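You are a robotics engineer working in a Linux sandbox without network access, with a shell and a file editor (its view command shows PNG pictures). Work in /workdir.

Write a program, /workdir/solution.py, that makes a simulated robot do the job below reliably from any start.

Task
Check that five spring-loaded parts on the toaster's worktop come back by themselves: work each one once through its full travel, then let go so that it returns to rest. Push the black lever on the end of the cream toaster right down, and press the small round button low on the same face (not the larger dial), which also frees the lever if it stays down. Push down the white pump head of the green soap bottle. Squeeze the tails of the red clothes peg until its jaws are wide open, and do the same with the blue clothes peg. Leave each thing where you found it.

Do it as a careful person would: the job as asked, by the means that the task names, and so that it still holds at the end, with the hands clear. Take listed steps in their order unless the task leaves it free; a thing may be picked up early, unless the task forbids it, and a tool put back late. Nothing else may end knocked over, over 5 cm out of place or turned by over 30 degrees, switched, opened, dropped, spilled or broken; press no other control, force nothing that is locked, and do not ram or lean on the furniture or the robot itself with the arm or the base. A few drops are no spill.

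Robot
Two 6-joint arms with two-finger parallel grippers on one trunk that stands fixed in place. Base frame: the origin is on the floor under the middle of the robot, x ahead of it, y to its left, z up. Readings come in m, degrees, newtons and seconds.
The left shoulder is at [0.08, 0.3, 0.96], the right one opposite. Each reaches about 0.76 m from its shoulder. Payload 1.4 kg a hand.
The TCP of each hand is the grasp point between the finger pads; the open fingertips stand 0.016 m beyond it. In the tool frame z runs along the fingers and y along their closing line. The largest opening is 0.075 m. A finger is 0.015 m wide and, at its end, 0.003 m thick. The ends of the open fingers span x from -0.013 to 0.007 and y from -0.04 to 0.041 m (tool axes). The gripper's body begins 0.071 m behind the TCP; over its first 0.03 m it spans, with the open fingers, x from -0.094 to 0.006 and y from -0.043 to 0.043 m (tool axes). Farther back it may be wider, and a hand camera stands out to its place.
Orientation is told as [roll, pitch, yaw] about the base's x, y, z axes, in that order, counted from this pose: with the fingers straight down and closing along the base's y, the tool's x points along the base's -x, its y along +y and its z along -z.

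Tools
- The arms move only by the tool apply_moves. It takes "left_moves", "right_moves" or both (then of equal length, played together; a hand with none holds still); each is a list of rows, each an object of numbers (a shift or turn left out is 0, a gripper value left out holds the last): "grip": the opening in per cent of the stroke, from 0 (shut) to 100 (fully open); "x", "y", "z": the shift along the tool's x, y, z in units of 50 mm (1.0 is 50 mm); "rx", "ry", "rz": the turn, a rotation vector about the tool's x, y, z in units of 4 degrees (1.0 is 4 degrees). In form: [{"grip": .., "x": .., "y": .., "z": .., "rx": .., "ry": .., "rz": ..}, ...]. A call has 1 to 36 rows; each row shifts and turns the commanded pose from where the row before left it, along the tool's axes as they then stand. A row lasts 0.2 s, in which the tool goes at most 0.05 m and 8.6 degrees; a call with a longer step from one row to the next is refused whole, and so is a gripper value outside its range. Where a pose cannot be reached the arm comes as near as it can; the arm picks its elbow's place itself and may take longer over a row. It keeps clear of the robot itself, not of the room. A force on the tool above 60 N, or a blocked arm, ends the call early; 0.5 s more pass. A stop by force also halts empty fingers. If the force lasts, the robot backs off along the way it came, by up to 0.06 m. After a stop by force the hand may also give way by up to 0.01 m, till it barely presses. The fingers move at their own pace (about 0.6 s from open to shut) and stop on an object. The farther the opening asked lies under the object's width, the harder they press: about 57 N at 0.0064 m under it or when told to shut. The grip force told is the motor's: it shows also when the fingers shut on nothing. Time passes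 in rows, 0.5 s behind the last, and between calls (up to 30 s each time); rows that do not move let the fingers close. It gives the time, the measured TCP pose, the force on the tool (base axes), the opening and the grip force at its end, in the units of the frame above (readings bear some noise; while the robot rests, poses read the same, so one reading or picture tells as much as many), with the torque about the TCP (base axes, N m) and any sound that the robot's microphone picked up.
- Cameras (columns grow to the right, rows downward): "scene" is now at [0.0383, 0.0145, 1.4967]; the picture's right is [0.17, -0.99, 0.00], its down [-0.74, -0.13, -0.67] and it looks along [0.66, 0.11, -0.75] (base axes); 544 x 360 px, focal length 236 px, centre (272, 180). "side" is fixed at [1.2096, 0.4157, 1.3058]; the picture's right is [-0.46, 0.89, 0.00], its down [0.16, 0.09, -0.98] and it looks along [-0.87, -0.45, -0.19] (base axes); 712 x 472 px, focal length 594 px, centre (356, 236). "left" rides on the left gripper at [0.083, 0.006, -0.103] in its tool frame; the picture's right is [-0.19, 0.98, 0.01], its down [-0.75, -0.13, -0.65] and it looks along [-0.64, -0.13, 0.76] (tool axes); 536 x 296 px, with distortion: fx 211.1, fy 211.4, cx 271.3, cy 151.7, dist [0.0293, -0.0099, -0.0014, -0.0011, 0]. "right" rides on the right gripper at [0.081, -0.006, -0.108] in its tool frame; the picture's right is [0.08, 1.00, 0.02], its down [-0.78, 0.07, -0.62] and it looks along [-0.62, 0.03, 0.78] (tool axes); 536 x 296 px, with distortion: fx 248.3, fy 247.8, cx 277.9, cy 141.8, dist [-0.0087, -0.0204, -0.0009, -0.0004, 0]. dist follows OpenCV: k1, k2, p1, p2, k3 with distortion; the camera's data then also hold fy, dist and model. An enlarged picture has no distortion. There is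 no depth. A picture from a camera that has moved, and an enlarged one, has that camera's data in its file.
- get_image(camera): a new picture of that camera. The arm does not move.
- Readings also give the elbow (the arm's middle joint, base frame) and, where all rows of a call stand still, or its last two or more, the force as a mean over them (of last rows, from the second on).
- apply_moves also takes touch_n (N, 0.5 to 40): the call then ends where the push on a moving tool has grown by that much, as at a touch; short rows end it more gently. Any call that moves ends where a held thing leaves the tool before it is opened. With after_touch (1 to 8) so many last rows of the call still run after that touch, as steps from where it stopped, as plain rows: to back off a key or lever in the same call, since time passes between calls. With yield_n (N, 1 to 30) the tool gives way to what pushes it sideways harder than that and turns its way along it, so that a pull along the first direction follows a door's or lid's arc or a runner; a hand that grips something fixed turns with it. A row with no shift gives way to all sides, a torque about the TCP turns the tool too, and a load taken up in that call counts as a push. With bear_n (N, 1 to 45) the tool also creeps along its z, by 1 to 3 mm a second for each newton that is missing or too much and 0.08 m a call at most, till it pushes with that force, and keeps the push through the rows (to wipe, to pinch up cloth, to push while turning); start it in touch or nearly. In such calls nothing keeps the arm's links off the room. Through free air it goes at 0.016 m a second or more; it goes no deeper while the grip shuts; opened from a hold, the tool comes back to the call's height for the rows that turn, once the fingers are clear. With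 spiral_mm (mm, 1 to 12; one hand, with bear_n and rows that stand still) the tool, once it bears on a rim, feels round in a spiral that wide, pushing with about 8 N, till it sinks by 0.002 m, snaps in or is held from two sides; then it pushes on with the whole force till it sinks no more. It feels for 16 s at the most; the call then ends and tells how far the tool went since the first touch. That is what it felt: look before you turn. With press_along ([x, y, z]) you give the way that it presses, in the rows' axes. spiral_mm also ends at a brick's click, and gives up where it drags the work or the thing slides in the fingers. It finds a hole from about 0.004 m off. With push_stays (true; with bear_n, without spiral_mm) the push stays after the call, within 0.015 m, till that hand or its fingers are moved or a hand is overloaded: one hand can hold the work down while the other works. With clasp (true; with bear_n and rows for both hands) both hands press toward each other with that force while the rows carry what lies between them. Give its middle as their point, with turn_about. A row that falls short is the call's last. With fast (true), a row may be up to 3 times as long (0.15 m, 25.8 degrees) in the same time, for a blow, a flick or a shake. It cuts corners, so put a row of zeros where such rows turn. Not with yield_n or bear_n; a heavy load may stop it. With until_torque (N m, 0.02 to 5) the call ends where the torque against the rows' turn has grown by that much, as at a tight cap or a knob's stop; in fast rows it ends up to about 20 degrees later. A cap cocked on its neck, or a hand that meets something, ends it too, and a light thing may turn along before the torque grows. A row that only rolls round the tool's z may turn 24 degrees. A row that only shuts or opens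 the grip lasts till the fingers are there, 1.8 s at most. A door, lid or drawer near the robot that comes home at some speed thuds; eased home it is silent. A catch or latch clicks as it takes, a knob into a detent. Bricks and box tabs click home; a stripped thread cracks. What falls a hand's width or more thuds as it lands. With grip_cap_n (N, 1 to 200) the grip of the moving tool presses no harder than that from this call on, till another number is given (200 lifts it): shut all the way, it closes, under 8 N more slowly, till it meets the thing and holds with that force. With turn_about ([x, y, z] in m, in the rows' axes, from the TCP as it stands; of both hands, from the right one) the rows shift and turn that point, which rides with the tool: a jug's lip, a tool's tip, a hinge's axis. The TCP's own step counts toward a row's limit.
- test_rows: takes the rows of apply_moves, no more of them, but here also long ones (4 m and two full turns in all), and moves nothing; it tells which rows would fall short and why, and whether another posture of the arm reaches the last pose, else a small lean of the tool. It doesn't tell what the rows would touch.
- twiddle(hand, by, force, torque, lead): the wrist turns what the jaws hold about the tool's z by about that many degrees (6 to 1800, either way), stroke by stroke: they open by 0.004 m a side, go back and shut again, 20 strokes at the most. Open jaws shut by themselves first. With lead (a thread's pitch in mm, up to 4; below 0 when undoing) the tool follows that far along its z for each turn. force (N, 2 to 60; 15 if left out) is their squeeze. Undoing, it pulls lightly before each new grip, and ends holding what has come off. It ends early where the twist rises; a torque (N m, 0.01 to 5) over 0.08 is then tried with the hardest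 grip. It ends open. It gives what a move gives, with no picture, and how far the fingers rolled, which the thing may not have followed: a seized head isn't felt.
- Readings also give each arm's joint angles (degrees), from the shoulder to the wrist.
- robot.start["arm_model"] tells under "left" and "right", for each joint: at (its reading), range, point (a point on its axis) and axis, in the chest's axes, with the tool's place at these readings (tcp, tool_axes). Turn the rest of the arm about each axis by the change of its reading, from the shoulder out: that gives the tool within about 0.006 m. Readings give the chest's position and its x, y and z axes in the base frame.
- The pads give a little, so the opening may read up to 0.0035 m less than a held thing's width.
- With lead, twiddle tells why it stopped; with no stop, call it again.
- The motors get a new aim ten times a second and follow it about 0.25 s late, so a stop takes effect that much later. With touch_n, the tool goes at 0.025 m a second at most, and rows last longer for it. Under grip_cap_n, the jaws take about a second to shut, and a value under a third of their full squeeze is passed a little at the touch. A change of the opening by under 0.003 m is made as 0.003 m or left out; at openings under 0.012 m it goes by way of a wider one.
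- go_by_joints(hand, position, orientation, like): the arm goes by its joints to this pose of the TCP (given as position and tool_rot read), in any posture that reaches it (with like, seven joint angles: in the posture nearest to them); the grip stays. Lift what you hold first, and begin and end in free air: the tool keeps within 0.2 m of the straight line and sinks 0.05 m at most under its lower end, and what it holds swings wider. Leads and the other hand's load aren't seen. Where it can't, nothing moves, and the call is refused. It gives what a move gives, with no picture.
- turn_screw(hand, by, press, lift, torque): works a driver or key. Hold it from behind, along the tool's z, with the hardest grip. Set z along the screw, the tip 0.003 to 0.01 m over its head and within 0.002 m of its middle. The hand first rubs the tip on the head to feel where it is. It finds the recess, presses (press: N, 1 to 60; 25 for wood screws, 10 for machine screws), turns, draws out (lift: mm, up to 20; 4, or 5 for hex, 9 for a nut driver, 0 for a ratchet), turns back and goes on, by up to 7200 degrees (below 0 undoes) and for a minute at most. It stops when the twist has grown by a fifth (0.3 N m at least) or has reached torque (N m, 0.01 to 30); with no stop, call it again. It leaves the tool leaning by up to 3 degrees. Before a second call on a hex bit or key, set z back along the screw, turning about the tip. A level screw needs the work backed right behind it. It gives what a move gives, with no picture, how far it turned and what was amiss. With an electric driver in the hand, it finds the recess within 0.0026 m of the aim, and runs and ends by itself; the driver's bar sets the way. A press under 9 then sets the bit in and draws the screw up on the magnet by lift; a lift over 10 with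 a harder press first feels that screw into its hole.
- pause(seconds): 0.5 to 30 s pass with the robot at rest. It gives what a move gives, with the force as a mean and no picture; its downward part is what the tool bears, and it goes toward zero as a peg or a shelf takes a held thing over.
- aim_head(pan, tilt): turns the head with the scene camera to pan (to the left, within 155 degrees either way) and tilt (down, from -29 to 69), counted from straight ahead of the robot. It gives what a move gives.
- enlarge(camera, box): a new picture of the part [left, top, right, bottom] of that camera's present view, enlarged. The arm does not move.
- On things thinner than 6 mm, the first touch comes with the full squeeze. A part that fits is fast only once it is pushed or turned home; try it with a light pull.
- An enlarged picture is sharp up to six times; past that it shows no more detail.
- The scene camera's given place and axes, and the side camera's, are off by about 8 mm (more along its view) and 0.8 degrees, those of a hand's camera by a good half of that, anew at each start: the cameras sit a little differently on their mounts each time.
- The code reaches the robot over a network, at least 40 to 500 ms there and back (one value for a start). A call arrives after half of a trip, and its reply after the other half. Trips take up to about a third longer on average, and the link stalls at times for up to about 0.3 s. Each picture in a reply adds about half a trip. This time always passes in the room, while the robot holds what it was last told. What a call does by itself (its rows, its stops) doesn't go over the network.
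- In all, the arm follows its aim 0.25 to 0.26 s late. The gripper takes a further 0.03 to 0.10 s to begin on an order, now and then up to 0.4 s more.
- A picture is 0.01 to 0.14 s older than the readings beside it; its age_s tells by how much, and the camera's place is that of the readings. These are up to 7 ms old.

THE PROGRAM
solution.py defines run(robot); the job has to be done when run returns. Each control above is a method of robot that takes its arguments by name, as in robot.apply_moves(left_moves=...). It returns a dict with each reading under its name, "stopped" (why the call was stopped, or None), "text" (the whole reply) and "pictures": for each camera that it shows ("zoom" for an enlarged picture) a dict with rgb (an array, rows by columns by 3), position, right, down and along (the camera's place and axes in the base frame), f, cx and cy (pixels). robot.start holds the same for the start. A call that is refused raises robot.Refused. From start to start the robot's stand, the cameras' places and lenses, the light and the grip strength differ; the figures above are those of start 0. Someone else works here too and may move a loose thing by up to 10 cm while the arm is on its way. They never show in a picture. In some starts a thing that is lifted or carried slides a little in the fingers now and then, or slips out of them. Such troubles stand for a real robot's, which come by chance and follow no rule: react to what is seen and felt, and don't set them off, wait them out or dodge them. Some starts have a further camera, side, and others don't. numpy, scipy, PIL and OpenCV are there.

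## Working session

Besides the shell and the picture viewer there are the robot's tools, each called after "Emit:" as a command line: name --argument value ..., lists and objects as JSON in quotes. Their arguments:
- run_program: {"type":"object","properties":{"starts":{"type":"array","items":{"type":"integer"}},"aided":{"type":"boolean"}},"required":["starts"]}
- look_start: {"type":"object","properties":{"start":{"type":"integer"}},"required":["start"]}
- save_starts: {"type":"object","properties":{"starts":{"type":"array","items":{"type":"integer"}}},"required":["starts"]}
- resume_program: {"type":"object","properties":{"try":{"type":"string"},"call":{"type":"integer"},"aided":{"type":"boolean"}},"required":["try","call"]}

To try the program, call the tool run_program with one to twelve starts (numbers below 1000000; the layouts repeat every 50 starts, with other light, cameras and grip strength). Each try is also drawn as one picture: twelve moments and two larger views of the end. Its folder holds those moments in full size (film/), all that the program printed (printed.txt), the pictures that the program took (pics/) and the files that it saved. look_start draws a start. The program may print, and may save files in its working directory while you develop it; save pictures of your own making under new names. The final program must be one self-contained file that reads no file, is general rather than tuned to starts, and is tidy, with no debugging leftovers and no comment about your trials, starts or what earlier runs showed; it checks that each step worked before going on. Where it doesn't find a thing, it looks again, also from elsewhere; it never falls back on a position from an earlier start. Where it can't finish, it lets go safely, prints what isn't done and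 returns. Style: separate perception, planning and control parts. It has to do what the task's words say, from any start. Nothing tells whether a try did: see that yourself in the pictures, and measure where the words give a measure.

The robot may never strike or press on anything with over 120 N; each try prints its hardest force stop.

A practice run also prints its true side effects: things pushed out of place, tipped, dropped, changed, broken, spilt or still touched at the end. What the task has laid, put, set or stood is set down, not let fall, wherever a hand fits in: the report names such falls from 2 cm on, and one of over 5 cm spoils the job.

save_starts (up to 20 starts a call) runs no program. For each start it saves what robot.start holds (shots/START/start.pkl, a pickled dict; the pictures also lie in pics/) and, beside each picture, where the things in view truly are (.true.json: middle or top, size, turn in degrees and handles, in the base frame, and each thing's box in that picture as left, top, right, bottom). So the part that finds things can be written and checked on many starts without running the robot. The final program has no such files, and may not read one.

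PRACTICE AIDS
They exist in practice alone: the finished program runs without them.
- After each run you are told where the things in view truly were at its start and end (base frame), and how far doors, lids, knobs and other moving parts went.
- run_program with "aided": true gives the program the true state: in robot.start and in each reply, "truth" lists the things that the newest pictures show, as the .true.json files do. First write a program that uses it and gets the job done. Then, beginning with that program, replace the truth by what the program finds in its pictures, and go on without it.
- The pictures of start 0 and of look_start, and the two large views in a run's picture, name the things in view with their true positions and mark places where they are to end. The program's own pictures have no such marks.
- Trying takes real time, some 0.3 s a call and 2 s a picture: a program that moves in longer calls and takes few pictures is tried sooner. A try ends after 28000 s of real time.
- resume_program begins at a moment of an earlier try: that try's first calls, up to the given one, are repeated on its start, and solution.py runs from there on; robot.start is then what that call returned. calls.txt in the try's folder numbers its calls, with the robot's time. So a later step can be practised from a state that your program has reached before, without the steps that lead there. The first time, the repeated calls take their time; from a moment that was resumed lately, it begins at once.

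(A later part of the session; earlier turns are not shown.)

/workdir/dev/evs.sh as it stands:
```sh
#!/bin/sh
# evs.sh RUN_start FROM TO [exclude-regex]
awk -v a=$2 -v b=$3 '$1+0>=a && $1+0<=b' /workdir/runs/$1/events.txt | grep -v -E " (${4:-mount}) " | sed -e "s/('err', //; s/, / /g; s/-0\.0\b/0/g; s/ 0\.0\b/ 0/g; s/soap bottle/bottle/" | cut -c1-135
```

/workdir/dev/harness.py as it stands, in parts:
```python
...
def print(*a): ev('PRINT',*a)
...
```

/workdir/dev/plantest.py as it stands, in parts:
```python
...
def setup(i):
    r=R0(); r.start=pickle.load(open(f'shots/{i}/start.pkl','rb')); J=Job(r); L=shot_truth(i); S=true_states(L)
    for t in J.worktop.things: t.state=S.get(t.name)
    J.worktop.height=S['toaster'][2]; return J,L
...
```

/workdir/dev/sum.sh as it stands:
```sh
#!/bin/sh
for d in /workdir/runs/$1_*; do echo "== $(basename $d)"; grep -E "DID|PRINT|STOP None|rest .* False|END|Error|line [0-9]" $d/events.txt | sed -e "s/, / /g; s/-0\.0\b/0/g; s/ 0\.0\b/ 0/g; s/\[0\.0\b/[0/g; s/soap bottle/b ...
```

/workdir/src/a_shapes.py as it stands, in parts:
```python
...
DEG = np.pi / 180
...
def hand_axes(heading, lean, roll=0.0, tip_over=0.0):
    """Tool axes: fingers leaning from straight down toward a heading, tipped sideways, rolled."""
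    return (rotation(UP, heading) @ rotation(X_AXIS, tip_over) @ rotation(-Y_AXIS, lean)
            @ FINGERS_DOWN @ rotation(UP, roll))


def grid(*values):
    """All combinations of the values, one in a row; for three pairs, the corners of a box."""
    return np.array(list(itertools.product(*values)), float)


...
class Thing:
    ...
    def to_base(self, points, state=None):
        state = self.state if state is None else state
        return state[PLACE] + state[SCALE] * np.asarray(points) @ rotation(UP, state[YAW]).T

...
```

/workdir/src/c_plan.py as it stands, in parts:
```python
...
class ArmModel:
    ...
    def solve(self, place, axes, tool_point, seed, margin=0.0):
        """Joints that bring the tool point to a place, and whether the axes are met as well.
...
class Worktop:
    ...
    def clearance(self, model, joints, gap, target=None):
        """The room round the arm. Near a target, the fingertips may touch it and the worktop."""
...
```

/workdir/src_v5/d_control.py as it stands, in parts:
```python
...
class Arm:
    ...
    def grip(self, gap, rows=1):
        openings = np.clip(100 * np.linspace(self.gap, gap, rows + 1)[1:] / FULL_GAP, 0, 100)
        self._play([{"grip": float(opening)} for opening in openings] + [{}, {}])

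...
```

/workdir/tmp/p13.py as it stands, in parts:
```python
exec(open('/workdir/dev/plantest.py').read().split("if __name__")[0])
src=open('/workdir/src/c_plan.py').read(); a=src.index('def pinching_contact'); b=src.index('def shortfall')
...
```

Emit:
run_program --starts '[13,63,113,1,51,11,61,60]' --aided true

```text
start 13: the program ran to its end; ended at 162 s after 102 calls; force stops 0; side effects: none; picture: runs/026_start13/film.png
truly, at the start (base frame, m): toaster lever middle [0.639, -0.238, 1.036], slid to -0.0 (shut 0.0, open 0.076); toaster cancel button middle [0.588, -0.14, 0.948], slid to -0.0 (shut 0.0, open 0.002); washing-up liquid pump head middle [0.579, 0.068, 1.074], slid to -0.0 (shut 0.0, open 0.016); seventh clothes peg jaw middle [0.587, -0.01, 0.915], turned to -0.0 degrees (shut 0.0, open 16.0); ninth clothes peg jaw middle [0.412, -0.142, 0.915], turned to -0.0 degrees (shut 0.0, open 16.0); clothes peg middle [0.412, -0.133, 0.915], turned 91.0 degrees; toaster browning dial middle [0.542, -0.179, 0.948], turned to 100.0 degrees (shut 0.0, open 250.0); washing-up liquid pump middle [0.584, 0.085, 0.978], turned -18.0 degrees; clothes peg middle [0.596, -0.01, 0.915], turned 7.0 degrees; toaster middle [0.66, -0.26, 1.005], turned -137.0 degrees; saucepan middle [0.759, 0.18, 0.959], turned -115.0 degrees; saucepan lid middle [0.795, 0.255, 1.025], turned -115.0 degrees
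truly, at the end (base frame, m): toaster lever middle [0.642, -0.24, 1.036], slid to -0.0 (shut 0.0, open 0.076); toaster cancel button middle [0.593, -0.142, 0.948], slid to -0.0 (shut 0.0, open 0.002); washing-up liquid pump head middle [0.579, 0.068, 1.074], slid to -0.0 (shut 0.0, open 0.016); seventh clothes peg jaw middle [0.564, -0.034, 0.915], turned to -0.0 degrees (shut 0.0, open 16.0); ninth clothes peg jaw middle [0.412, -0.142, 0.915], turned to -0.0 degrees (shut 0.0, open 16.0); clothes peg middle [0.412, -0.133, 0.915], turned 91.0 degrees; toaster browning dial middle [0.546, -0.18, 0.948], turned to 100.0 degrees (shut 0.0, open 250.0); toaster middle [0.663, -0.263, 1.005], turned -137.0 degrees; washing-up liquid pump middle [0.584, 0.085, 0.978], turned -18.0 degrees; hood isolator switch middle [0.681, -0.486, 1.206], turned to 0.0 degrees (shut 0.0, open 50.0); fridge isolator switch middle [0.71, -0.458, 1.206], turned to 0.0 degrees (shut 0.0, open 50.0); oven isolator switch middle [0.739, -0.431, 1.206], turned to 0.0 degrees (shut 0.0, open 50.0); clothes peg middle [0.573, -0.031, 0.915], turned 21.0 degrees
truly, parts that move: toaster lever slides from 0 (shut) to 76 (open) mm: -0 at the start, -0 to -0 on the way, -0 at the end; toaster cancel button slides from 0 (shut) to 2 (open) mm: -0 at the start, -0 to 2 on the way, -0 at the end; washing-up liquid pump head slides from 0 (shut) to 16 (open) mm: -0 at the start, -0 to -0 on the way, -0 at the end; seventh clothes peg jaw turns from 0 (shut) to 16 (open) degrees: -0 at the start, -0 to 16 on the way, -0 at the end; ninth clothes peg jaw turns from 0 (shut) to 16 (open) degrees: -0 at the start, -0 to -0 on the way, -0 at the end; toaster browning dial turns from 0 (shut) to 250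 (open) degrees: 100 at the start, 100 to 100 on the way, 100 at the end; hood isolator switch turns from 0 (shut) to 50 (open) degrees: 0 at the start, 0 to 0 on the way, 0 at the end; fridge isolator switch turns from 0 (shut) to 50 (open) degrees: 0 at the start, 0 to 0 on the way, 0 at the end

start 63: the program ran to its end; ended at 197 s after 125 calls; force stops 0; side effects: none; picture: runs/026_start63/film.png
truly, at the start (base frame, m): toaster lever middle [0.639, -0.238, 1.036], slid to -0.0 (shut 0.0, open 0.076); washing-up liquid pump head middle [0.579, 0.068, 1.074], slid to -0.0 (shut 0.0, open 0.016); seventh clothes peg jaw middle [0.587, -0.01, 0.915], turned to -0.0 degrees (shut 0.0, open 16.0); ninth clothes peg jaw middle [0.412, -0.141, 0.915], turned to -0.0 degrees (shut 0.0, open 16.0); clothes peg middle [0.412, -0.132, 0.915], turned 91.0 degrees; toaster browning dial middle [0.542, -0.179, 0.948], turned to 100.0 degrees (shut 0.0, open 250.0); washing-up liquid pump middle [0.584, 0.085, 0.978], turned -18.0 degrees; clothes peg middle [0.597, -0.01, 0.915], turned 8.0 degrees; toaster middle [0.66, -0.26, 1.005], turned -137.0 degrees; saucepan middle [0.759, 0.18, 0.959], turned -115.0 degrees; saucepan lid middle [0.795, 0.255, 1.025], turned -115.0 degrees
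truly, at the end (base frame, m): toaster lever middle [0.641, -0.239, 1.036], slid to -0.0 (shut 0.0, open 0.076); toaster cancel button middle [0.59, -0.141, 0.948], slid to -0.0 (shut 0.0, open 0.002); washing-up liquid pump head middle [0.579, 0.068, 1.074], slid to -0.0 (shut 0.0, open 0.016); seventh clothes peg jaw middle [0.548, -0.031, 0.915], turned to -0.0 degrees (shut 0.0, open 16.0); ninth clothes peg jaw middle [0.412, -0.141, 0.915], turned to -0.0 degrees (shut 0.0, open 16.0); clothes peg middle [0.412, -0.132, 0.915], turned 91.0 degrees; toaster browning dial middle [0.544, -0.179, 0.948], turned to 100.0 degrees (shut 0.0, open 250.0); toaster middle [0.662, -0.261, 1.005], turned -137.0 degrees; washing-up liquid pump middle [0.584, 0.085, 0.978], turned -18.0 degrees; hood isolator switch middle [0.681, -0.486, 1.206], turned to 0.0 degrees (shut 0.0, open 50.0); fridge isolator switch middle [0.71, -0.458, 1.206], turned to 0.0 degrees (shut 0.0, open 50.0); clothes peg middle [0.557, -0.029, 0.915], turned 19.0 degrees; oven isolator switch middle [0.739, -0.431, 1.206], turned to 0.0 degrees (shut 0.0, open 50.0); dishwasher isolator switch middle [0.768, -0.403, 1.206], turned to 0.0 degrees (shut 0.0, open 50.0)
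truly, parts that move: toaster lever slides from 0 (shut) to 76 (open) mm: -0 at the start, -0 to -0 on the way, -0 at the end; washing-up liquid pump head slides from 0 (shut) to 16 (open) mm: -0 at the start, -0 to -0 on the way, -0 at the end; seventh clothes peg jaw turns from 0 (shut) to 16 (open) degrees: -0 at the start, -0 to 16 on the way, -0 at the end; ninth clothes peg jaw turns from 0 (shut) to 16 (open) degrees: -0 at the start, -0 to -0 on the way, -0 at the end; toaster browning dial turns from 0 (shut) to 250 (open) degrees: 100 at the start, 100 to 100 on the way, 100 at the end; hood isolator switch turns from 0 (shut) to 50 (open) degrees: 0 at the start, 0 to 0 on the way, 0 at the end; fridge isolator switch turns from 0 (shut) to 50 (open) degrees: 0 at the start, 0 to 0 on the way, 0 at the end; oven isolator switch turns from 0 (shut) to 50 (open) degrees: 0 at the start, 0 to 0 on the way, 0 at the end

start 113: the program ran to its end; ended at 215 s after 132 calls; force stops 0; side effects: clothes peg was pushed out of place; picture: runs/026_start113/film.png
truly, at the start (base frame, m): toaster lever middle [0.639, -0.238, 1.036], slid to -0.0 (shut 0.0, open 0.076); washing-up liquid pump head middle [0.579, 0.068, 1.074], slid to -0.0 (shut 0.0, open 0.016); seventh clothes peg jaw middle [0.588, -0.01, 0.915], turned to -0.0 degrees (shut 0.0, open 16.0); ninth clothes peg jaw middle [0.411, -0.141, 0.915], turned to -0.0 degrees (shut 0.0, open 16.0); clothes peg middle [0.412, -0.132, 0.915], turned 91.0 degrees; toaster browning dial middle [0.542, -0.179, 0.948], turned to 100.0 degrees (shut 0.0, open 250.0); washing-up liquid pump middle [0.584, 0.085, 0.978], turned -18.0 degrees; clothes peg middle [0.597, -0.009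, 0.915], turned 8.0 degrees; toaster middle [0.66, -0.26, 1.005], turned -137.0 degrees; saucepan middle [0.759, 0.18, 0.959], turned -115.0 degrees; saucepan lid middle [0.795, 0.255, 1.025], turned -115.0 degrees
truly, at the end (base frame, m): toaster lever middle [0.642, -0.24, 1.036], slid to -0.0 (shut 0.0, open 0.076); toaster cancel button middle [0.592, -0.142, 0.948], slid to -0.0 (shut 0.0, open 0.002); washing-up liquid pump head middle [0.579, 0.068, 1.074], slid to -0.0 (shut 0.0, open 0.016); seventh clothes peg jaw middle [0.642, -0.014, 0.915], turned to -0.0 degrees (shut 0.0, open 16.0); ninth clothes peg jaw middle [0.411, -0.141, 0.915], turned to -0.0 degrees (shut 0.0, open 16.0); clothes peg middle [0.412, -0.132, 0.915], turned 91.0 degrees; toaster browning dial middle [0.546, -0.18, 0.948], turned to 100.0 degrees (shut 0.0, open 250.0); toaster middle [0.663, -0.263, 1.005], turned -137.0 degrees; washing-up liquid pump middle [0.584, 0.085, 0.978], turned -18.0 degrees
truly, parts that move: toaster lever slides from 0 (shut) to 76 (open) mm: -0 at the start, -0 to -0 on the way, -0 at the end; washing-up liquid pump head slides from 0 (shut) to 16 (open) mm: -0 at the start, -0 to -0 on the way, -0 at the end; seventh clothes peg jaw turns from 0 (shut) to 16 (open) degrees: -0 at the start, -0 to 16 on the way, -0 at the end; ninth clothes peg jaw turns from 0 (shut) to 16 (open) degrees: -0 at the start, -0 to -0 on the way, -0 at the end; toaster browning dial turns from 0 (shut) to 250 (open) degrees: 100 at the start, 100 to 100 on the way, 100 at the end; fridge isolator switch turns from 0 (shut) to 50 (open) degrees: 0 at the start, 0 to 0 on the way, 0 at the end; oven isolator switch turns from 0 (shut) to 50 (open) degrees: 0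 at the start, 0 to 0 on the way, 0 at the end; dishwasher isolator switch turns from 0 (shut) to 50 (open) degrees: 0 at the start, 0 to 0 on the way, 0 at the end

start 1: the program ran to its end; ended at 109 s after 82 calls; force stops 0; side effects: none; picture: runs/026_start1/film.png
truly, at the start (base frame, m): toaster lever middle [0.713, -0.237, 1.033], slid to -0.0 (shut 0.0, open 0.076); washing-up liquid pump head middle [0.627, 0.12, 1.071], slid to -0.0 (shut 0.0, open 0.016); seventh clothes peg jaw middle [0.584, 0.077, 0.912], turned to -0.0 degrees (shut 0.0, open 16.0); ninth clothes peg jaw middle [0.492, -0.099, 0.912], turned to -0.0 degrees (shut 0.0, open 16.0); clothes peg middle [0.501, -0.095, 0.912], turned 32.0 degrees; toaster browning dial middle [0.621, -0.17, 0.945], turned to 100.0 degrees (shut 0.0, open 250.0); clothes peg middle [0.594, 0.078, 0.912], turned 11.0 degrees; washing-up liquid pump middle [0.642, 0.131, 0.974], turned -53.0 degrees; toaster middle [0.732, -0.261, 1.002], turned -141.0 degrees
truly, at the end (base frame, m): toaster lever middle [0.714, -0.239, 1.033], slid to -0.0 (shut 0.0, open 0.076); washing-up liquid pump head middle [0.627, 0.12, 1.071], slid to -0.0 (shut 0.0, open 0.016); seventh clothes peg jaw middle [0.584, 0.062, 0.912], turned to -0.0 degrees (shut 0.0, open 16.0); ninth clothes peg jaw middle [0.492, -0.099, 0.912], turned to -0.0 degrees (shut 0.0, open 16.0); clothes peg middle [0.501, -0.095, 0.912], turned 32.0 degrees; toaster browning dial middle [0.623, -0.171, 0.945], turned to 100.0 degrees (shut 0.0, open 250.0); washing-up liquid pump middle [0.642, 0.131, 0.974], turned -53.0 degrees; toaster middle [0.734, -0.263, 1.002], turned -142.0 degrees; clothes peg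 middle [0.593, 0.064, 0.912], turned 23.0 degrees
truly, parts that move: toaster lever slides from 0 (shut) to 76 (open) mm: -0 at the start, -0 to -0 on the way, -0 at the end; washing-up liquid pump head slides from 0 (shut) to 16 (open) mm: -0 at the start, -0 to -0 on the way, -0 at the end; seventh clothes peg jaw turns from 0 (shut) to 16 (open) degrees: -0 at the start, -0 to 16 on the way, -0 at the end; ninth clothes peg jaw turns from 0 (shut) to 16 (open) degrees: -0 at the start, -0 to -0 on the way, -0 at the end; toaster browning dial turns from 0 (shut) to 250 (open) degrees: 100 at the start, 100 to 100 on the way, 100 at the end; toaster cancel button slides from 0 (shut) to 2 (open) mm: -0 at the start, -0 to 2 on the way, -0 at the end; kettle switch turns from 0 (shut) to 14 (open) degrees: 0 at the start, 0 to 0 on the way, 0 at the end; kettle lid turns from 0 (shut) to 82 (open) degrees: -0 at the start, -0 to -0 on the way, -0 at the end

start 51: the program ran to its end; ended at 183 s after 133 calls; force stops 0; side effects: none; picture: runs/026_start51/film.png
truly, at the start (base frame, m): toaster lever middle [0.713, -0.237, 1.033], slid to -0.0 (shut 0.0, open 0.076); toaster cancel button middle [0.67, -0.136, 0.945], slid to -0.0 (shut 0.0, open 0.002); washing-up liquid pump head middle [0.627, 0.12, 1.071], slid to -0.0 (shut 0.0, open 0.016); seventh clothes peg jaw middle [0.584, 0.077, 0.912], turned to -0.0 degrees (shut 0.0, open 16.0); ninth clothes peg jaw middle [0.493, -0.099, 0.912], turned to -0.0 degrees (shut 0.0, open 16.0); clothes peg middle [0.501, -0.095, 0.912], turned 33.0 degrees; toaster browning dial middle [0.621, -0.17, 0.945], turned to 100.0 degrees (shut 0.0, open 250.0); clothes peg middle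 [0.594, 0.078, 0.912], turned 11.0 degrees; washing-up liquid pump middle [0.642, 0.131, 0.974], turned -53.0 degrees; toaster middle [0.732, -0.261, 1.002], turned -141.0 degrees
truly, at the end (base frame, m): toaster lever middle [0.734, -0.264, 1.033], slid to -0.0 (shut 0.0, open 0.076); toaster cancel button middle [0.698, -0.16, 0.945], slid to -0.0 (shut 0.0, open 0.002); washing-up liquid pump head middle [0.627, 0.12, 1.071], slid to -0.0 (shut 0.0, open 0.016); seventh clothes peg jaw middle [0.558, 0.052, 0.912], turned to -0.0 degrees (shut 0.0, open 16.0); ninth clothes peg jaw middle [0.493, -0.099, 0.912], turned to -0.0 degrees (shut 0.0, open 16.0); clothes peg middle [0.501, -0.095, 0.912], turned 33.0 degrees; toaster browning dial middle [0.646, -0.192, 0.945], turned to 100.0 degrees (shut 0.0, open 250.0); washing-up liquid pump middle [0.642, 0.131, 0.974], turned -53.0 degrees; clothes peg middle [0.567, 0.054, 0.912], turned 20.0 degrees; toaster middle [0.752, -0.29, 1.002], turned -145.0 degrees; hood isolator switch middle [0.735, -0.488, 1.203], turned to 0.0 degrees (shut 0.0, open 50.0)
truly, parts that move: toaster lever slides from 0 (shut) to 76 (open) mm: -0 at the start, -0 to -0 on the way, -0 at the end; toaster cancel button slides from 0 (shut) to 2 (open) mm: -0 at the start, -0 to 2 on the way, -0 at the end; washing-up liquid pump head slides from 0 (shut) to 16 (open) mm: -0 at the start, -0 to -0 on the way, -0 at the end; seventh clothes peg jaw turns from 0 (shut) to 16 (open) degrees: -0 at the start, -0 to 16 on the way, -0 at the end; ninth clothes peg jaw turns from 0 (shut) to 16 (open) degrees: -0 at the start, -0 to -0 on the way, -0 at the end; toaster browning dial turns from 0 (shut) to 250 (open) degrees: 100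 at the start, 100 to 100 on the way, 100 at the end; hood isolator switch turns from 0 (shut) to 50 (open) degrees: 0 at the start, 0 to 0 on the way, 0 at the end; oven isolator switch turns from 0 (shut) to 50 (open) degrees: 0 at the start, 0 to 0 on the way, 0 at the end

start 11: the program ran to its end; ended at 96 s after 75 calls; force stops 0; side effects: none; picture: runs/026_start11/film.png
truly, at the start (base frame, m): toaster lever middle [0.642, -0.172, 1.028], slid to -0.0 (shut 0.0, open 0.076); washing-up liquid pump head middle [0.498, 0.128, 1.066], slid to -0.0 (shut 0.0, open 0.016); seventh clothes peg jaw middle [0.468, 0.071, 0.907], turned to -0.0 degrees (shut 0.0, open 16.0); ninth clothes peg jaw middle [0.432, 0.017, 0.907], turned to -0.0 degrees (shut 0.0, open 16.0); washing-up liquid pump middle [0.502, 0.146, 0.97], turned -13.0 degrees; clothes peg middle [0.468, 0.079, 0.907], turned 98.0 degrees; toaster browning dial middle [0.539, -0.124, 0.94], turned to 100.0 degrees (shut 0.0, open 250.0); clothes peg middle [0.439, 0.022, 0.907], turned 42.0 degrees; toaster middle [0.665, -0.192, 0.997], turned -130.0 degrees; saucepan middle [0.715, 0.348, 0.951], turned -131.0 degrees; saucepan lid middle [0.77, 0.411, 1.017], turned -131.0 degrees; baking cupboard right door middle [0.391, 0.069, 0.501], turned to 0.0 degrees (shut 0.0, open 100.0)
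truly, at the end (base frame, m): toaster lever middle [0.644, -0.174, 1.028], slid to -0.0 (shut 0.0, open 0.076); toaster cancel button middle [0.584, -0.082, 0.94], slid to -0.0 (shut 0.0, open 0.002); washing-up liquid pump head middle [0.498, 0.128, 1.066], slid to -0.0 (shut 0.0, open 0.016); seventh clothes peg jaw middle [0.472, 0.076, 0.907], turned to -0.0 degrees (shut 0.0, open 16.0); ninth clothes peg jaw middle [0.432, 0.017, 0.907], turned to -0.0 degrees (shut 0.0, open 16.0); washing-up liquid pump middle [0.502, 0.146, 0.97], turned -13.0 degrees; toaster browning dial middle [0.542, -0.125, 0.94], turned to 100.0 degrees (shut 0.0, open 250.0); clothes peg middle [0.472, 0.084, 0.907], turned 95.0 degrees; toaster middle [0.668, -0.194, 0.997], turned -131.0 degrees; clothes peg middle [0.439, 0.022, 0.907], turned 42.0 degrees; fridge isolator switch middle [0.737, -0.384, 1.198], turned to 0.0 degrees (shut 0.0, open 50.0); oven isolator switch middle [0.762, -0.353, 1.198], turned to 0.0 degrees (shut 0.0, open 50.0); saucepan middle [0.715, 0.348, 0.951], turned -131.0 degrees; saucepan lid middle [0.77, 0.411, 1.017], turned -131.0 degrees
truly, parts that move: toaster lever slides from 0 (shut) to 76 (open) mm: -0 at the start, -0 to -0 on the way, -0 at the end; washing-up liquid pump head slides from 0 (shut) to 16 (open) mm: -0 at the start, -0 to -0 on the way, -0 at the end; seventh clothes peg jaw turns from 0 (shut) to 16 (open) degrees: -0 at the start, -0 to 16 on the way, -0 at the end; ninth clothes peg jaw turns from 0 (shut) to 16 (open) degrees: -0 at the start, -0 to -0 on the way, -0 at the end; toaster browning dial turns from 0 (shut) to 250 (open) degrees: 100 at the start, 100 to 100 on the way, 100 at the end; baking cupboard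 right door turns from 0 (shut) to 100 (open) degrees: 0 at the start, 0 to 0 on the way, 0 at the end; toaster cancel button slides from 0 (shut) to 2 (open) mm: -0 at the start, -0 to 2 on the way, -0 at the end; kettle switch turns from 0 (shut) to 14 (open) degrees: 0 at the start, 0 to 0 on the way, 0 at the end

start 61: the program ran to its end; ended at 106 s after 77 calls; force stops 0; side effects: none; picture: runs/026_start61/film.png
truly, at the start (base frame, m): toaster lever middle [0.642, -0.172, 1.028], slid to -0.0 (shut 0.0, open 0.076); toaster cancel button middle [0.581, -0.081, 0.94], slid to -0.0 (shut 0.0, open 0.002); washing-up liquid pump head middle [0.498, 0.128, 1.066], slid to -0.0 (shut 0.0, open 0.016); seventh clothes peg jaw middle [0.468, 0.072, 0.907], turned to -0.0 degrees (shut 0.0, open 16.0); ninth clothes peg jaw middle [0.432, 0.017, 0.907], turned to -0.0 degrees (shut 0.0, open 16.0); washing-up liquid pump middle [0.502, 0.146, 0.97], turned -13.0 degrees; clothes peg middle [0.468, 0.08, 0.907], turned 98.0 degrees; toaster browning dial middle [0.539, -0.124, 0.94], turned to 100.0 degrees (shut 0.0, open 250.0); clothes peg middle [0.439, 0.022, 0.907], turned 42.0 degrees; toaster middle [0.665, -0.192, 0.997], turned -130.0 degrees; saucepan middle [0.715, 0.348, 0.951], turned -131.0 degrees; saucepan lid middle [0.77, 0.411, 1.017], turned -131.0 degrees; baking cupboard right door middle [0.391, 0.069, 0.501], turned to 0.0 degrees (shut 0.0, open 100.0)
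truly, at the end (base frame, m): toaster lever middle [0.643, -0.173, 1.028], slid to -0.0 (shut 0.0, open 0.076); toaster cancel button middle [0.583, -0.081, 0.94], slid to -0.0 (shut 0.0, open 0.002); washing-up liquid pump head middle [0.498, 0.128, 1.066], slid to -0.0 (shut 0.0, open 0.016); seventh clothes peg jaw middle [0.469, 0.077, 0.907], turned to -0.0 degrees (shut 0.0, open 16.0); ninth clothes peg jaw middle [0.432, 0.017, 0.907], turned to -0.0 degrees (shut 0.0, open 16.0); washing-up liquid pump middle [0.502, 0.146, 0.97], turned -13.0 degrees; toaster browning dial middle [0.541, -0.124, 0.94], turned to 100.0 degrees (shut 0.0, open 250.0); clothes peg middle [0.47, 0.085, 0.907], turned 95.0 degrees; toaster middle [0.667, -0.193, 0.997], turned -131.0 degrees; clothes peg middle [0.439, 0.022, 0.907], turned 42.0 degrees; saucepan middle [0.715, 0.348, 0.951], turned -131.0 degrees; saucepan lid middle [0.77, 0.411, 1.017], turned -131.0 degrees
truly, parts that move: toaster lever slides from 0 (shut) to 76 (open) mm: -0 at the start, -0 to -0 on the way, -0 at the end; toaster cancel button slides from 0 (shut) to 2 (open) mm: -0 at the start, -0 to 2 on the way, -0 at the end; washing-up liquid pump head slides from 0 (shut) to 16 (open) mm: -0 at the start, -0 to -0 on the way, -0 at the end; seventh clothes peg jaw turns from 0 (shut) to 16 (open) degrees: -0 at the start, -0 to 16 on the way, -0 at the end; ninth clothes peg jaw turns from 0 (shut) to 16 (open) degrees: -0 at the start, -0 to -0 on the way, -0 at the end; toaster browning dial turns from 0 (shut) to 250 (open) degrees: 100 at the start, 100 to 100 on the way, 100 at the end; baking cupboard right door turns from 0 (shut) to 100 (open) degrees: 0 at the start, 0 to 0 on the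 way, 0 at the end; hood isolator switch turns from 0 (shut) to 50 (open) degrees: 0 at the start, 0 to 0 on the way, 0 at the end

start 60: the program ran to its end; ended at 130 s after 85 calls; force stops 0; side effects: none; picture: runs/026_start60/film.png
truly, at the start (base frame, m): toaster lever middle [0.646, -0.095, 1.043], slid to -0.0 (shut 0.0, open 0.076); washing-up liquid pump head middle [0.533, 0.195, 1.08], slid to -0.0 (shut 0.0, open 0.016); seventh clothes peg jaw middle [0.553, 0.135, 0.922], turned to -0.0 degrees (shut 0.0, open 16.0); ninth clothes peg jaw middle [0.405, 0.072, 0.922], turned to -0.0 degrees (shut 0.0, open 16.0); clothes peg middle [0.408, 0.081, 0.922], turned 78.0 degrees; washing-up liquid pump middle [0.546, 0.207, 0.984], turned -50.0 degrees; toaster browning dial middle [0.542, -0.051, 0.954], turned to 100.0 degrees (shut 0.0, open 250.0); clothes peg middle [0.553, 0.144, 0.922], turned 100.0 degrees; toaster middle [0.671, -0.114, 1.011], turned -128.0 degrees; baking cupboard right door middle [0.386, 0.136, 0.515], turned to 0.0 degrees (shut 0.0, open 100.0); saucepan middle [0.721, 0.363, 0.965], turned -83.0 degrees; saucepan lid middle [0.71, 0.445, 1.032], turned -83.0 degrees
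truly, at the end (base frame, m): toaster lever middle [0.65, -0.098, 1.043], slid to -0.0 (shut 0.0, open 0.076); toaster cancel button middle [0.587, -0.008, 0.954], slid to -0.0 (shut 0.0, open 0.002); washing-up liquid pump head middle [0.533, 0.195, 1.08], slid to -0.0 (shut 0.0, open 0.016); seventh clothes peg jaw middle [0.553, 0.133, 0.922], turned to -0.0 degrees (shut 0.0, open 16.0); ninth clothes peg jaw middle [0.405, 0.072, 0.922], turned to -0.0 degrees (shut 0.0, open 16.0); washing-up liquid pump middle [0.546, 0.207, 0.984], turned -50.0 degrees; clothes peg middle [0.408, 0.081, 0.922], turned 78.0 degrees; clothes peg middle [0.552, 0.142, 0.922], turned 104.0 degrees; toaster browning dial middle [0.546, -0.052, 0.954], turned to 100.0 degrees (shut 0.0, open 250.0); saucepan lid middle [0.71, 0.445, 1.032], turned -83.0 degrees; saucepan middle [0.721, 0.363, 0.965], turned -83.0 degrees; toaster middle [0.674, -0.117, 1.011], turned -129.0 degrees
truly, parts that move: toaster lever slides from 0 (shut) to 76 (open) mm: -0 at the start, -0 to -0 on the way, -0 at the end; washing-up liquid pump head slides from 0 (shut) to 16 (open) mm: -0 at the start, -0 to -0 on the way, -0 at the end; seventh clothes peg jaw turns from 0 (shut) to 16 (open) degrees: -0 at the start, -0 to 16 on the way, -0 at the end; ninth clothes peg jaw turns from 0 (shut) to 16 (open) degrees: -0 at the start, -0 to -0 on the way, -0 at the end; toaster browning dial turns from 0 (shut) to 250 (open) degrees: 100 at the start, 100 to 100 on the way, 100 at the end; baking cupboard right door turns from 0 (shut) to 100 (open) degrees: 0 at the start, 0 to 0 on the way, 0 at the end; hood isolator switch turns from 0 (shut) to 50 (open) degrees: 0 at the start, 0 to 0 on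 the way, 0 at the end; fridge isolator switch turns from 0 (shut) to 50 (open) degrees: 0 at the start, 0 to 0 on the way, 0 at the end
```

```bash
cd /workdir && grep -h " X " runs/026_*/events.txt | sed -e "s/, / /g"| cut -c1-200; sh dev/sum.sh 026
```

```text
 36 X right 1.5:0.0 3:0.4 4.5:0.8* 6:1.6 7.5:2.0 15:2.0M1[8.8 -2.1 -0.3] 16:2.0M4[10.6 -1.9 -0.6] 16 [10.6 -1.9 -0.6]
 36 X right 1.5:0.6 3:1.7* 4.5:2.0 16:2.0M5[9.7 -1.5 1.8] 16 [9.7 -1.5 1.8]
 37 X right 1.5:0.0 3:0.0 4.5:0.6 6:1.0* 7.5:1.4 9:1.9 10:2.0 16:2.0M1[7.6 -0.5 0.7] 17:2.0M3[10.6 -0.1 0.9] 17 [10.6 -0.1 0.9]
 39 X right 1.5:1.0* 3:2.0 14:2.0M1[6.5 -0.3 -0.4] 15:2.0M1[7.4 -0.8 -0.4] 16:2.0M1[7.4 -0.4 -0.7] 17:2.0M3[12.0 -0.6 0.6] 17 [12.0 -0.6 0.6]
 45 X right 1.5:0.5 3:1.9* 4.5:2.0 17:0.0M20[33.1 -11.4 7.2] 17 [33.1 -11.4 7.2]
 41 X right 1.5:0.2 3:1.0* 4.5:2.0 16:2.0M1[11.5 -0.3 1.2] 17:2.0M4[14.6 -0.5 3.7] 17 [14.6 -0.5 3.7]
 35 X right 1.5:0.0 3:0.0 4.5:0.2 6:0.6 7.5:1.0* 9:1.4 10:1.8 11:2.0 14:2.0M1[6.5 -1.7 0.1] 15:2.0M4[8.4 -0.7 1.8] 15 [8.4 -0.7 1.8]
 39 X right 1.5:0.4 3:1.7* 4.5:2.0 15:2.0M2[10.7 -1.6 0.3] 15 [10.7 -1.6 0.3]
== 026_start1
 67 squeeze red peg None [(l 2.5 0.0088 [0.1 -2.2 -2.4])] [0 0 0 16.0 0]
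 82 put_straight red peg None [] [0 0 0 0 0]
 82 PRINT All five parts came back.
 82 END t 104.9 cpu 16 moved [(toas 3 -1) (soap 0 0) (red  15 12) (blue 0 0)]
== 026_start11
 60 squeeze red peg None [(r 2.5 0.0072 [-1.7 -3.7 -1.3])] [0 0 0 16.0 0]
 75 put_straight red peg None [] [0 0 0 0 0]
 75 PRINT All five parts came back.
 75 END t 92.7 cpu 13 moved [(toas 4 -1) (soap 0 0) (red  6 -3) (blue 0 0)]
== 026_start113
 65 squeeze red peg None [(r 2.5 0.0026 [0.5 -3.7 -1.2])] [0 0 0 0 0]
 65 PRINT red peg: the fingers shut to 2.6 mm not on the tails ends
 93 squeeze red peg None [(r 2.5 0.0072 [-1.8 -2.8 -0.6])] [0 0 0 16.0 0]
132 put_straight red peg None [] [0 0 0 0 0]
132 PRINT All five parts came back.
132 END t 213.7 cpu 22 moved [(toas 4 0) (soap 0 0) (blue 0 0) (red  55 -9)]
== 026_start13
 65 squeeze red peg None [(l 2.5 0.0078 [1.2 -2.9 -0.7])] [0 0 0 16.0 0]
102 put_straight red peg None [] [0 0 0 0 0]
102 PRINT All five parts came back.
102 END t 161.0 cpu 17 moved [(toas 4 0) (soap 0 0) (red  32 14) (blue 0 0)]
== 026_start51
 75 squeeze red peg None [(l 2.5 0.0086 [0.3 0 0])] [0 0 0 16.0 0]
133 put_straight red peg None [] [0 0 0 0 0]
133 PRINT All five parts came back.
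133 END t 182.9 cpu 21 moved [(toas 36 -4) (soap 0 0) (red  35 9) (blue 0 0)]
== 026_start60
 70 squeeze red peg None [(l 2.5 0.008 [-1.4 -0.6 -1.9])] [0 0 0 16.0 0]
 85 put_straight red peg None [] [0 0 0 0 0]
 85 PRINT All five parts came back.
 85 END t 123.8 cpu 16 moved [(toas 4 -1) (soap 0 0) (red  2 4) (blue 0 0)]
== 026_start61
 62 squeeze red peg None [(r 2.5 0.0073 [-1.8 -1.0 -1.2])] [0 0 0 16.0 0]
 77 put_straight red peg None [] [0 0 0 0 0]
 77 PRINT All five parts came back.
 77 END t 101.3 cpu 16 moved [(toas 3 -1) (soap 0 0) (red  5 -3) (blue 0 0)]
== 026_start63
 65 squeeze red peg None [(l 2.5 0.0083 [2.1 0.8 1.8])] [0 0 0 16.0 0]
125 put_straight red peg None [] [0 0 0 0 0]
125 PRINT All five parts came back.
125 END t 196.2 cpu 20 moved [(toas 2 0) (soap 0 0) (red  43 11) (blue 0 0)]
```

```bash
cd /workdir && cat > dev/peg.sh <<'E'
#!/bin/sh
for d in /workdir/runs/$1_*; do echo "== $(basename $d)"; awk '/plan (red|blue) peg/{f=1} f' $d/events.txt | grep -E "plan|grip.*rel \[|thud|PRINT (red|blue)" | sed -E "s/, / /g; s/-0\.0\b/0/g; s/ 0\.0\b/ 0/g; s/\[0(\.0)? 0 0 /[/; s/ (red|blue) peg//; s/HEARD.STOP//; s/ (left|right)//; s/tipover/t/; s/askew/a/" | cut -c1-100; grep END $d/events.txt | cut -c1-130; done
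E
sh dev/peg.sh 026 | awk '/==/{p=($2~/start(13|63|113|51)$/)} p'
```

```text
== 026_start113
 50 plan 25.1 [-37 47 28] t 20 a -23
 50 plan 24.5 [36 31 -42] t -20 a -23
 65 grip 0.0026 55.9 rel [0.5 -3.7 -1.2] [0 0] [13 -1 2 -18]
 65 PRINT: the fingers shut to 2.6 mm not on the tails' ends
 68 grip 0.0351 0 rel [1.0 3.1 4.0] [0 0] [18 -2 0 -17]
 77 plan 15.3 [46 37 -13] t -8 a -25
 93  thud None
 93 grip 0.0072 55.3 rel [-1.8 -2.8 -0.6] [16.0 0] [30 8 1 -49]
 96 grip 0.0356 0.1 rel [0.6 3.9 1.6] [0 0] [35 4 0 -44]
108 plan 2.6 [-10 50 45] t 33 a -57
108 plan 1.7 [10 40 30] t 19 a -61
132 END t 213.7 cpu 22 moved [('toas', 4, 0), ('soap', 0, 0), ('blue', 0, 0), ('red ', 55, -9)]
== 026_start13
 52 plan 18.1 [-42 46 22] t 16 a -24
 52 plan 26.2 [39 34 -38] t -20 a -23
 65  thud None
 65 grip 0.0078 54.8 rel [1.2 -2.9 -0.7] [16.0 0] [-10 -1 2 14]
 68 grip 0.0359 0.1 rel [-0.6 -1.9 2.6] [0 0] [-2 -13 0 20]
 80 plan 5.2 [-20 50 30] t 23 a -21
 80 plan 4.4 [20 45 -30] t -21 a -64
102 END t 161.0 cpu 17 moved [('toas', 4, 0), ('soap', 0, 0), ('red ', 32, 14), ('blue', 0, 0)]
== 026_start51
 58 plan 10.0 [-44 38 20] t 12 a -20
 58 plan 12.4 [69 46 -22] t -16 a -14
 75  thud None
 75 grip 0.0086 52.8 rel [0.3 0 0] [16.0 0] [-11 -3 1 15]
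 78 grip 0.0356 0 rel [-0.5 0.5 4.4] [0 0] [-1 -8 0 24]
 90 plan 2.8 [-10 45 30] t 21 a -22
 90 plan 3.9 [40 45 -60] t -38 a -26
111 plan 2.5 [10 40 -75] t -38 a -27
111 plan 2.8 [40 45 -45] t -30 a -34
133 END t 182.9 cpu 21 moved [('toas', 36, -4), ('soap', 0, 0), ('red ', 35, 9), ('blue', 0, 0)]
== 026_start63
 52 plan 19.5 [-42 46 22] t 16 a -24
 52 plan 29.5 [40 34 -38] t -20 a -23
 65  thud None
 65 grip 0.0083 55.2 rel [2.1 0.8 1.8] [16.0 0] [-4 -3 1 10]
 68 grip 0.0351 0.1 rel [-0.1 -1.2 4.9] [0 0] [-7 -2 0 26]
 80 plan 5.7 [-10 50 45] t 33 a -11
 80 plan 4.1 [-10 45 60] t 38 a 3
102 plan 4.7 [-20 45 30] t 21 a -19
102 plan 2.2 [20 40 0] t 0 a -83
125 END t 196.2 cpu 20 moved [('toas', 2, 0), ('soap', 0, 0), ('red ', 43, 11), ('blue', 0, 0)]
```

```bash
cd /workdir && cat > tmp/h.py <<'E'
__name__='x'
exec(open('/workdir/dev/plantest.py').read())
G=grid((0,180),range(-30,31,5),range(-28,61,4),range(-20,21,4))
for i in range(20):
  J,L=setup(i); W=J.worktop
  for p in W.pegs:
    if p.state is None: continue
    o=[]
    for a in J.arms:
      f,ask,lean,t=G.T*DEG; axes=hand_axes(p.state[3]+f+ask,lean,tip_over=t); m=a.model
      q,met=m.solve(p.to_base((0.04,0,0.003)),axes,np.array([0,0,0.016]),a.rest,margin=4*DEG)
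      room=W.clearance(m,q,0.035,p); ok=met&(room>0.008)
      for lim in (44,52):
        k=np.flatnonzero(ok&(G[:,2]<=lim)); c=(G[k,1]/10)**2+(G[k,3]/7)**2+((G[k,2]-5)/28)**2
        if len(k): j=k[c.argmin()]; o.append((round(c.min(),1),a.side[0],lim,G[j].astype(int).tolist(),int(room[j]*1e3),int(q[j,2]/DEG)))
    if min(x[0] for x in o if x[2]==44)>3: print(i,p.name[:3],p.state[:2],int(p.state[3]/DEG)%360,*[' '.join(map(str,x)).replace(',','')+' |' for x in o])
E
python3 tmp/h.py
```

```text
1 red [0.588 0.079] 281 4.9 l 44 [0 10 32 12] 8 36 | 4.9 l 52 [0 10 32 12] 8 36 | 8.9 r 44 [180 -20 44 -12] 14 35 | 8.9 r 52 [180 -20 44 -12] 14 35 |
10 red [0.552 0.139] 10 3.5 l 44 [0 10 36 8] 9 37 | 3.5 l 52 [0 10 36 8] 9 37 |
11 red [0.467 0.075] 8 3.5 l 44 [0 -5 20 12] 8 37 | 3.5 l 52 [0 -5 20 12] 8 37 | 4.2 r 44 [0 0 36 12] 8 60 | 4.2 r 52 [0 0 36 12] 8 60 |
13 red [ 0.591 -0.008] 277 10.8 l 44 [0 25 40 12] 15 35 | 10.8 l 52 [0 25 40 12] 15 35 | 17.6 r 44 [0 30 24 20] 8 35 | 17.6 r 52 [0 30 24 20] 8 35 |
```

```bash
cd /workdir && sh dev/evs.sh 026_start13 80 96 "mount|head" | cut -c1-120;  grep "look red" runs/026_start13/events.txt | cut -c1-4 | tr '\n' ' '; grep "look red" runs/026_start113/events.txt | cut -c1-4 | tr '\n' ' '
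```

```text
 80 plan red peg 5.2 [-20 50 30] tipover 23 askew -21
 80 plan red peg 4.4 [20 45 -30] tipover -21 askew -64
 81 grip right 0 35.5 rel None [0 0 0 0 0] None
 83 look red peg [1.0] [6.1 -0.6 3.0 0.4 -1.2 0]) off [0.4 -0.4 -0.2 -1.1 0.7 2.6] rel [-11.4 -58.7 54.6] trav 0
 84 go right miss [0.9 0 1.0] rel [0.5 0.8 31.0]
 85 look red peg [1.0] [6.6 0.3 3.7 0.5 -1.2 0]) off [0.4 -0.4 -0.2 -1.1 0.9 2.7] rel [2.1 -0.3 29.2] trav 0
 86 go right miss [-2.1 0.3 -2.1] rel [-1.3 -1.7 11.9]
 87 look red peg [0.95] [6.4 2.9 3.7 0.4 -1.2 0]) off [0.3 -0.4 -0.2 -1.1 0.9 2.7] rel [2.2 -2.4 12.5] trav 0
 88 go right miss [-0.6 -1.2 -0.2] rel [1.4 -1.8 13.3]
 89 look red peg [0.94] [7.0 2.8 4.0 0.4 -1.2 0]) off [0.3 -0.4 -0.2 -1.2 0.7 2.7] rel [0.3 -2.2 12.6] trav 0
 90 bear 0 rel [0.3 -0.6 7.6] F [-0.8 -1.0 1.4] [0 0 0 0 0] [-2 -13 0 20]
 91 bear 0 rel [0.3 -0.6 6.7] F [-0.3 -0.3 2.0] [0 0 0 0 0] [-2 -13 0 20]
 92 bear 0 rel [0.3 -0.9 2.5] F [1.3 0.3 2.6] [0 0 0 0 0] [-2 -13 0 20]
 93 bear 0 rel [-0.2 -1.2 2.1] F [4.9 2.7 5.9] [0 0 0 0 0] [-2 -13 0 20]
 94 bear 2.5 rel [-0.2 -0.9 2.1] F [-6.0 -3.6 1.6] [0 0 0 0 0] [-2 -13 0 20]
 95 bear 0 rel [2.0 -0.8 2.0] F [-3.6 -1.8 0.5] [0 0 0 0 0] [-2 -13 0 20]
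 96 go right miss [0.6 -0.2 -2.6] rel [2.4 -27.1 2.5]
 55   57   59   83   85   87   89   53   55   57   59   80   82   84   86  111  113  115  117  
```

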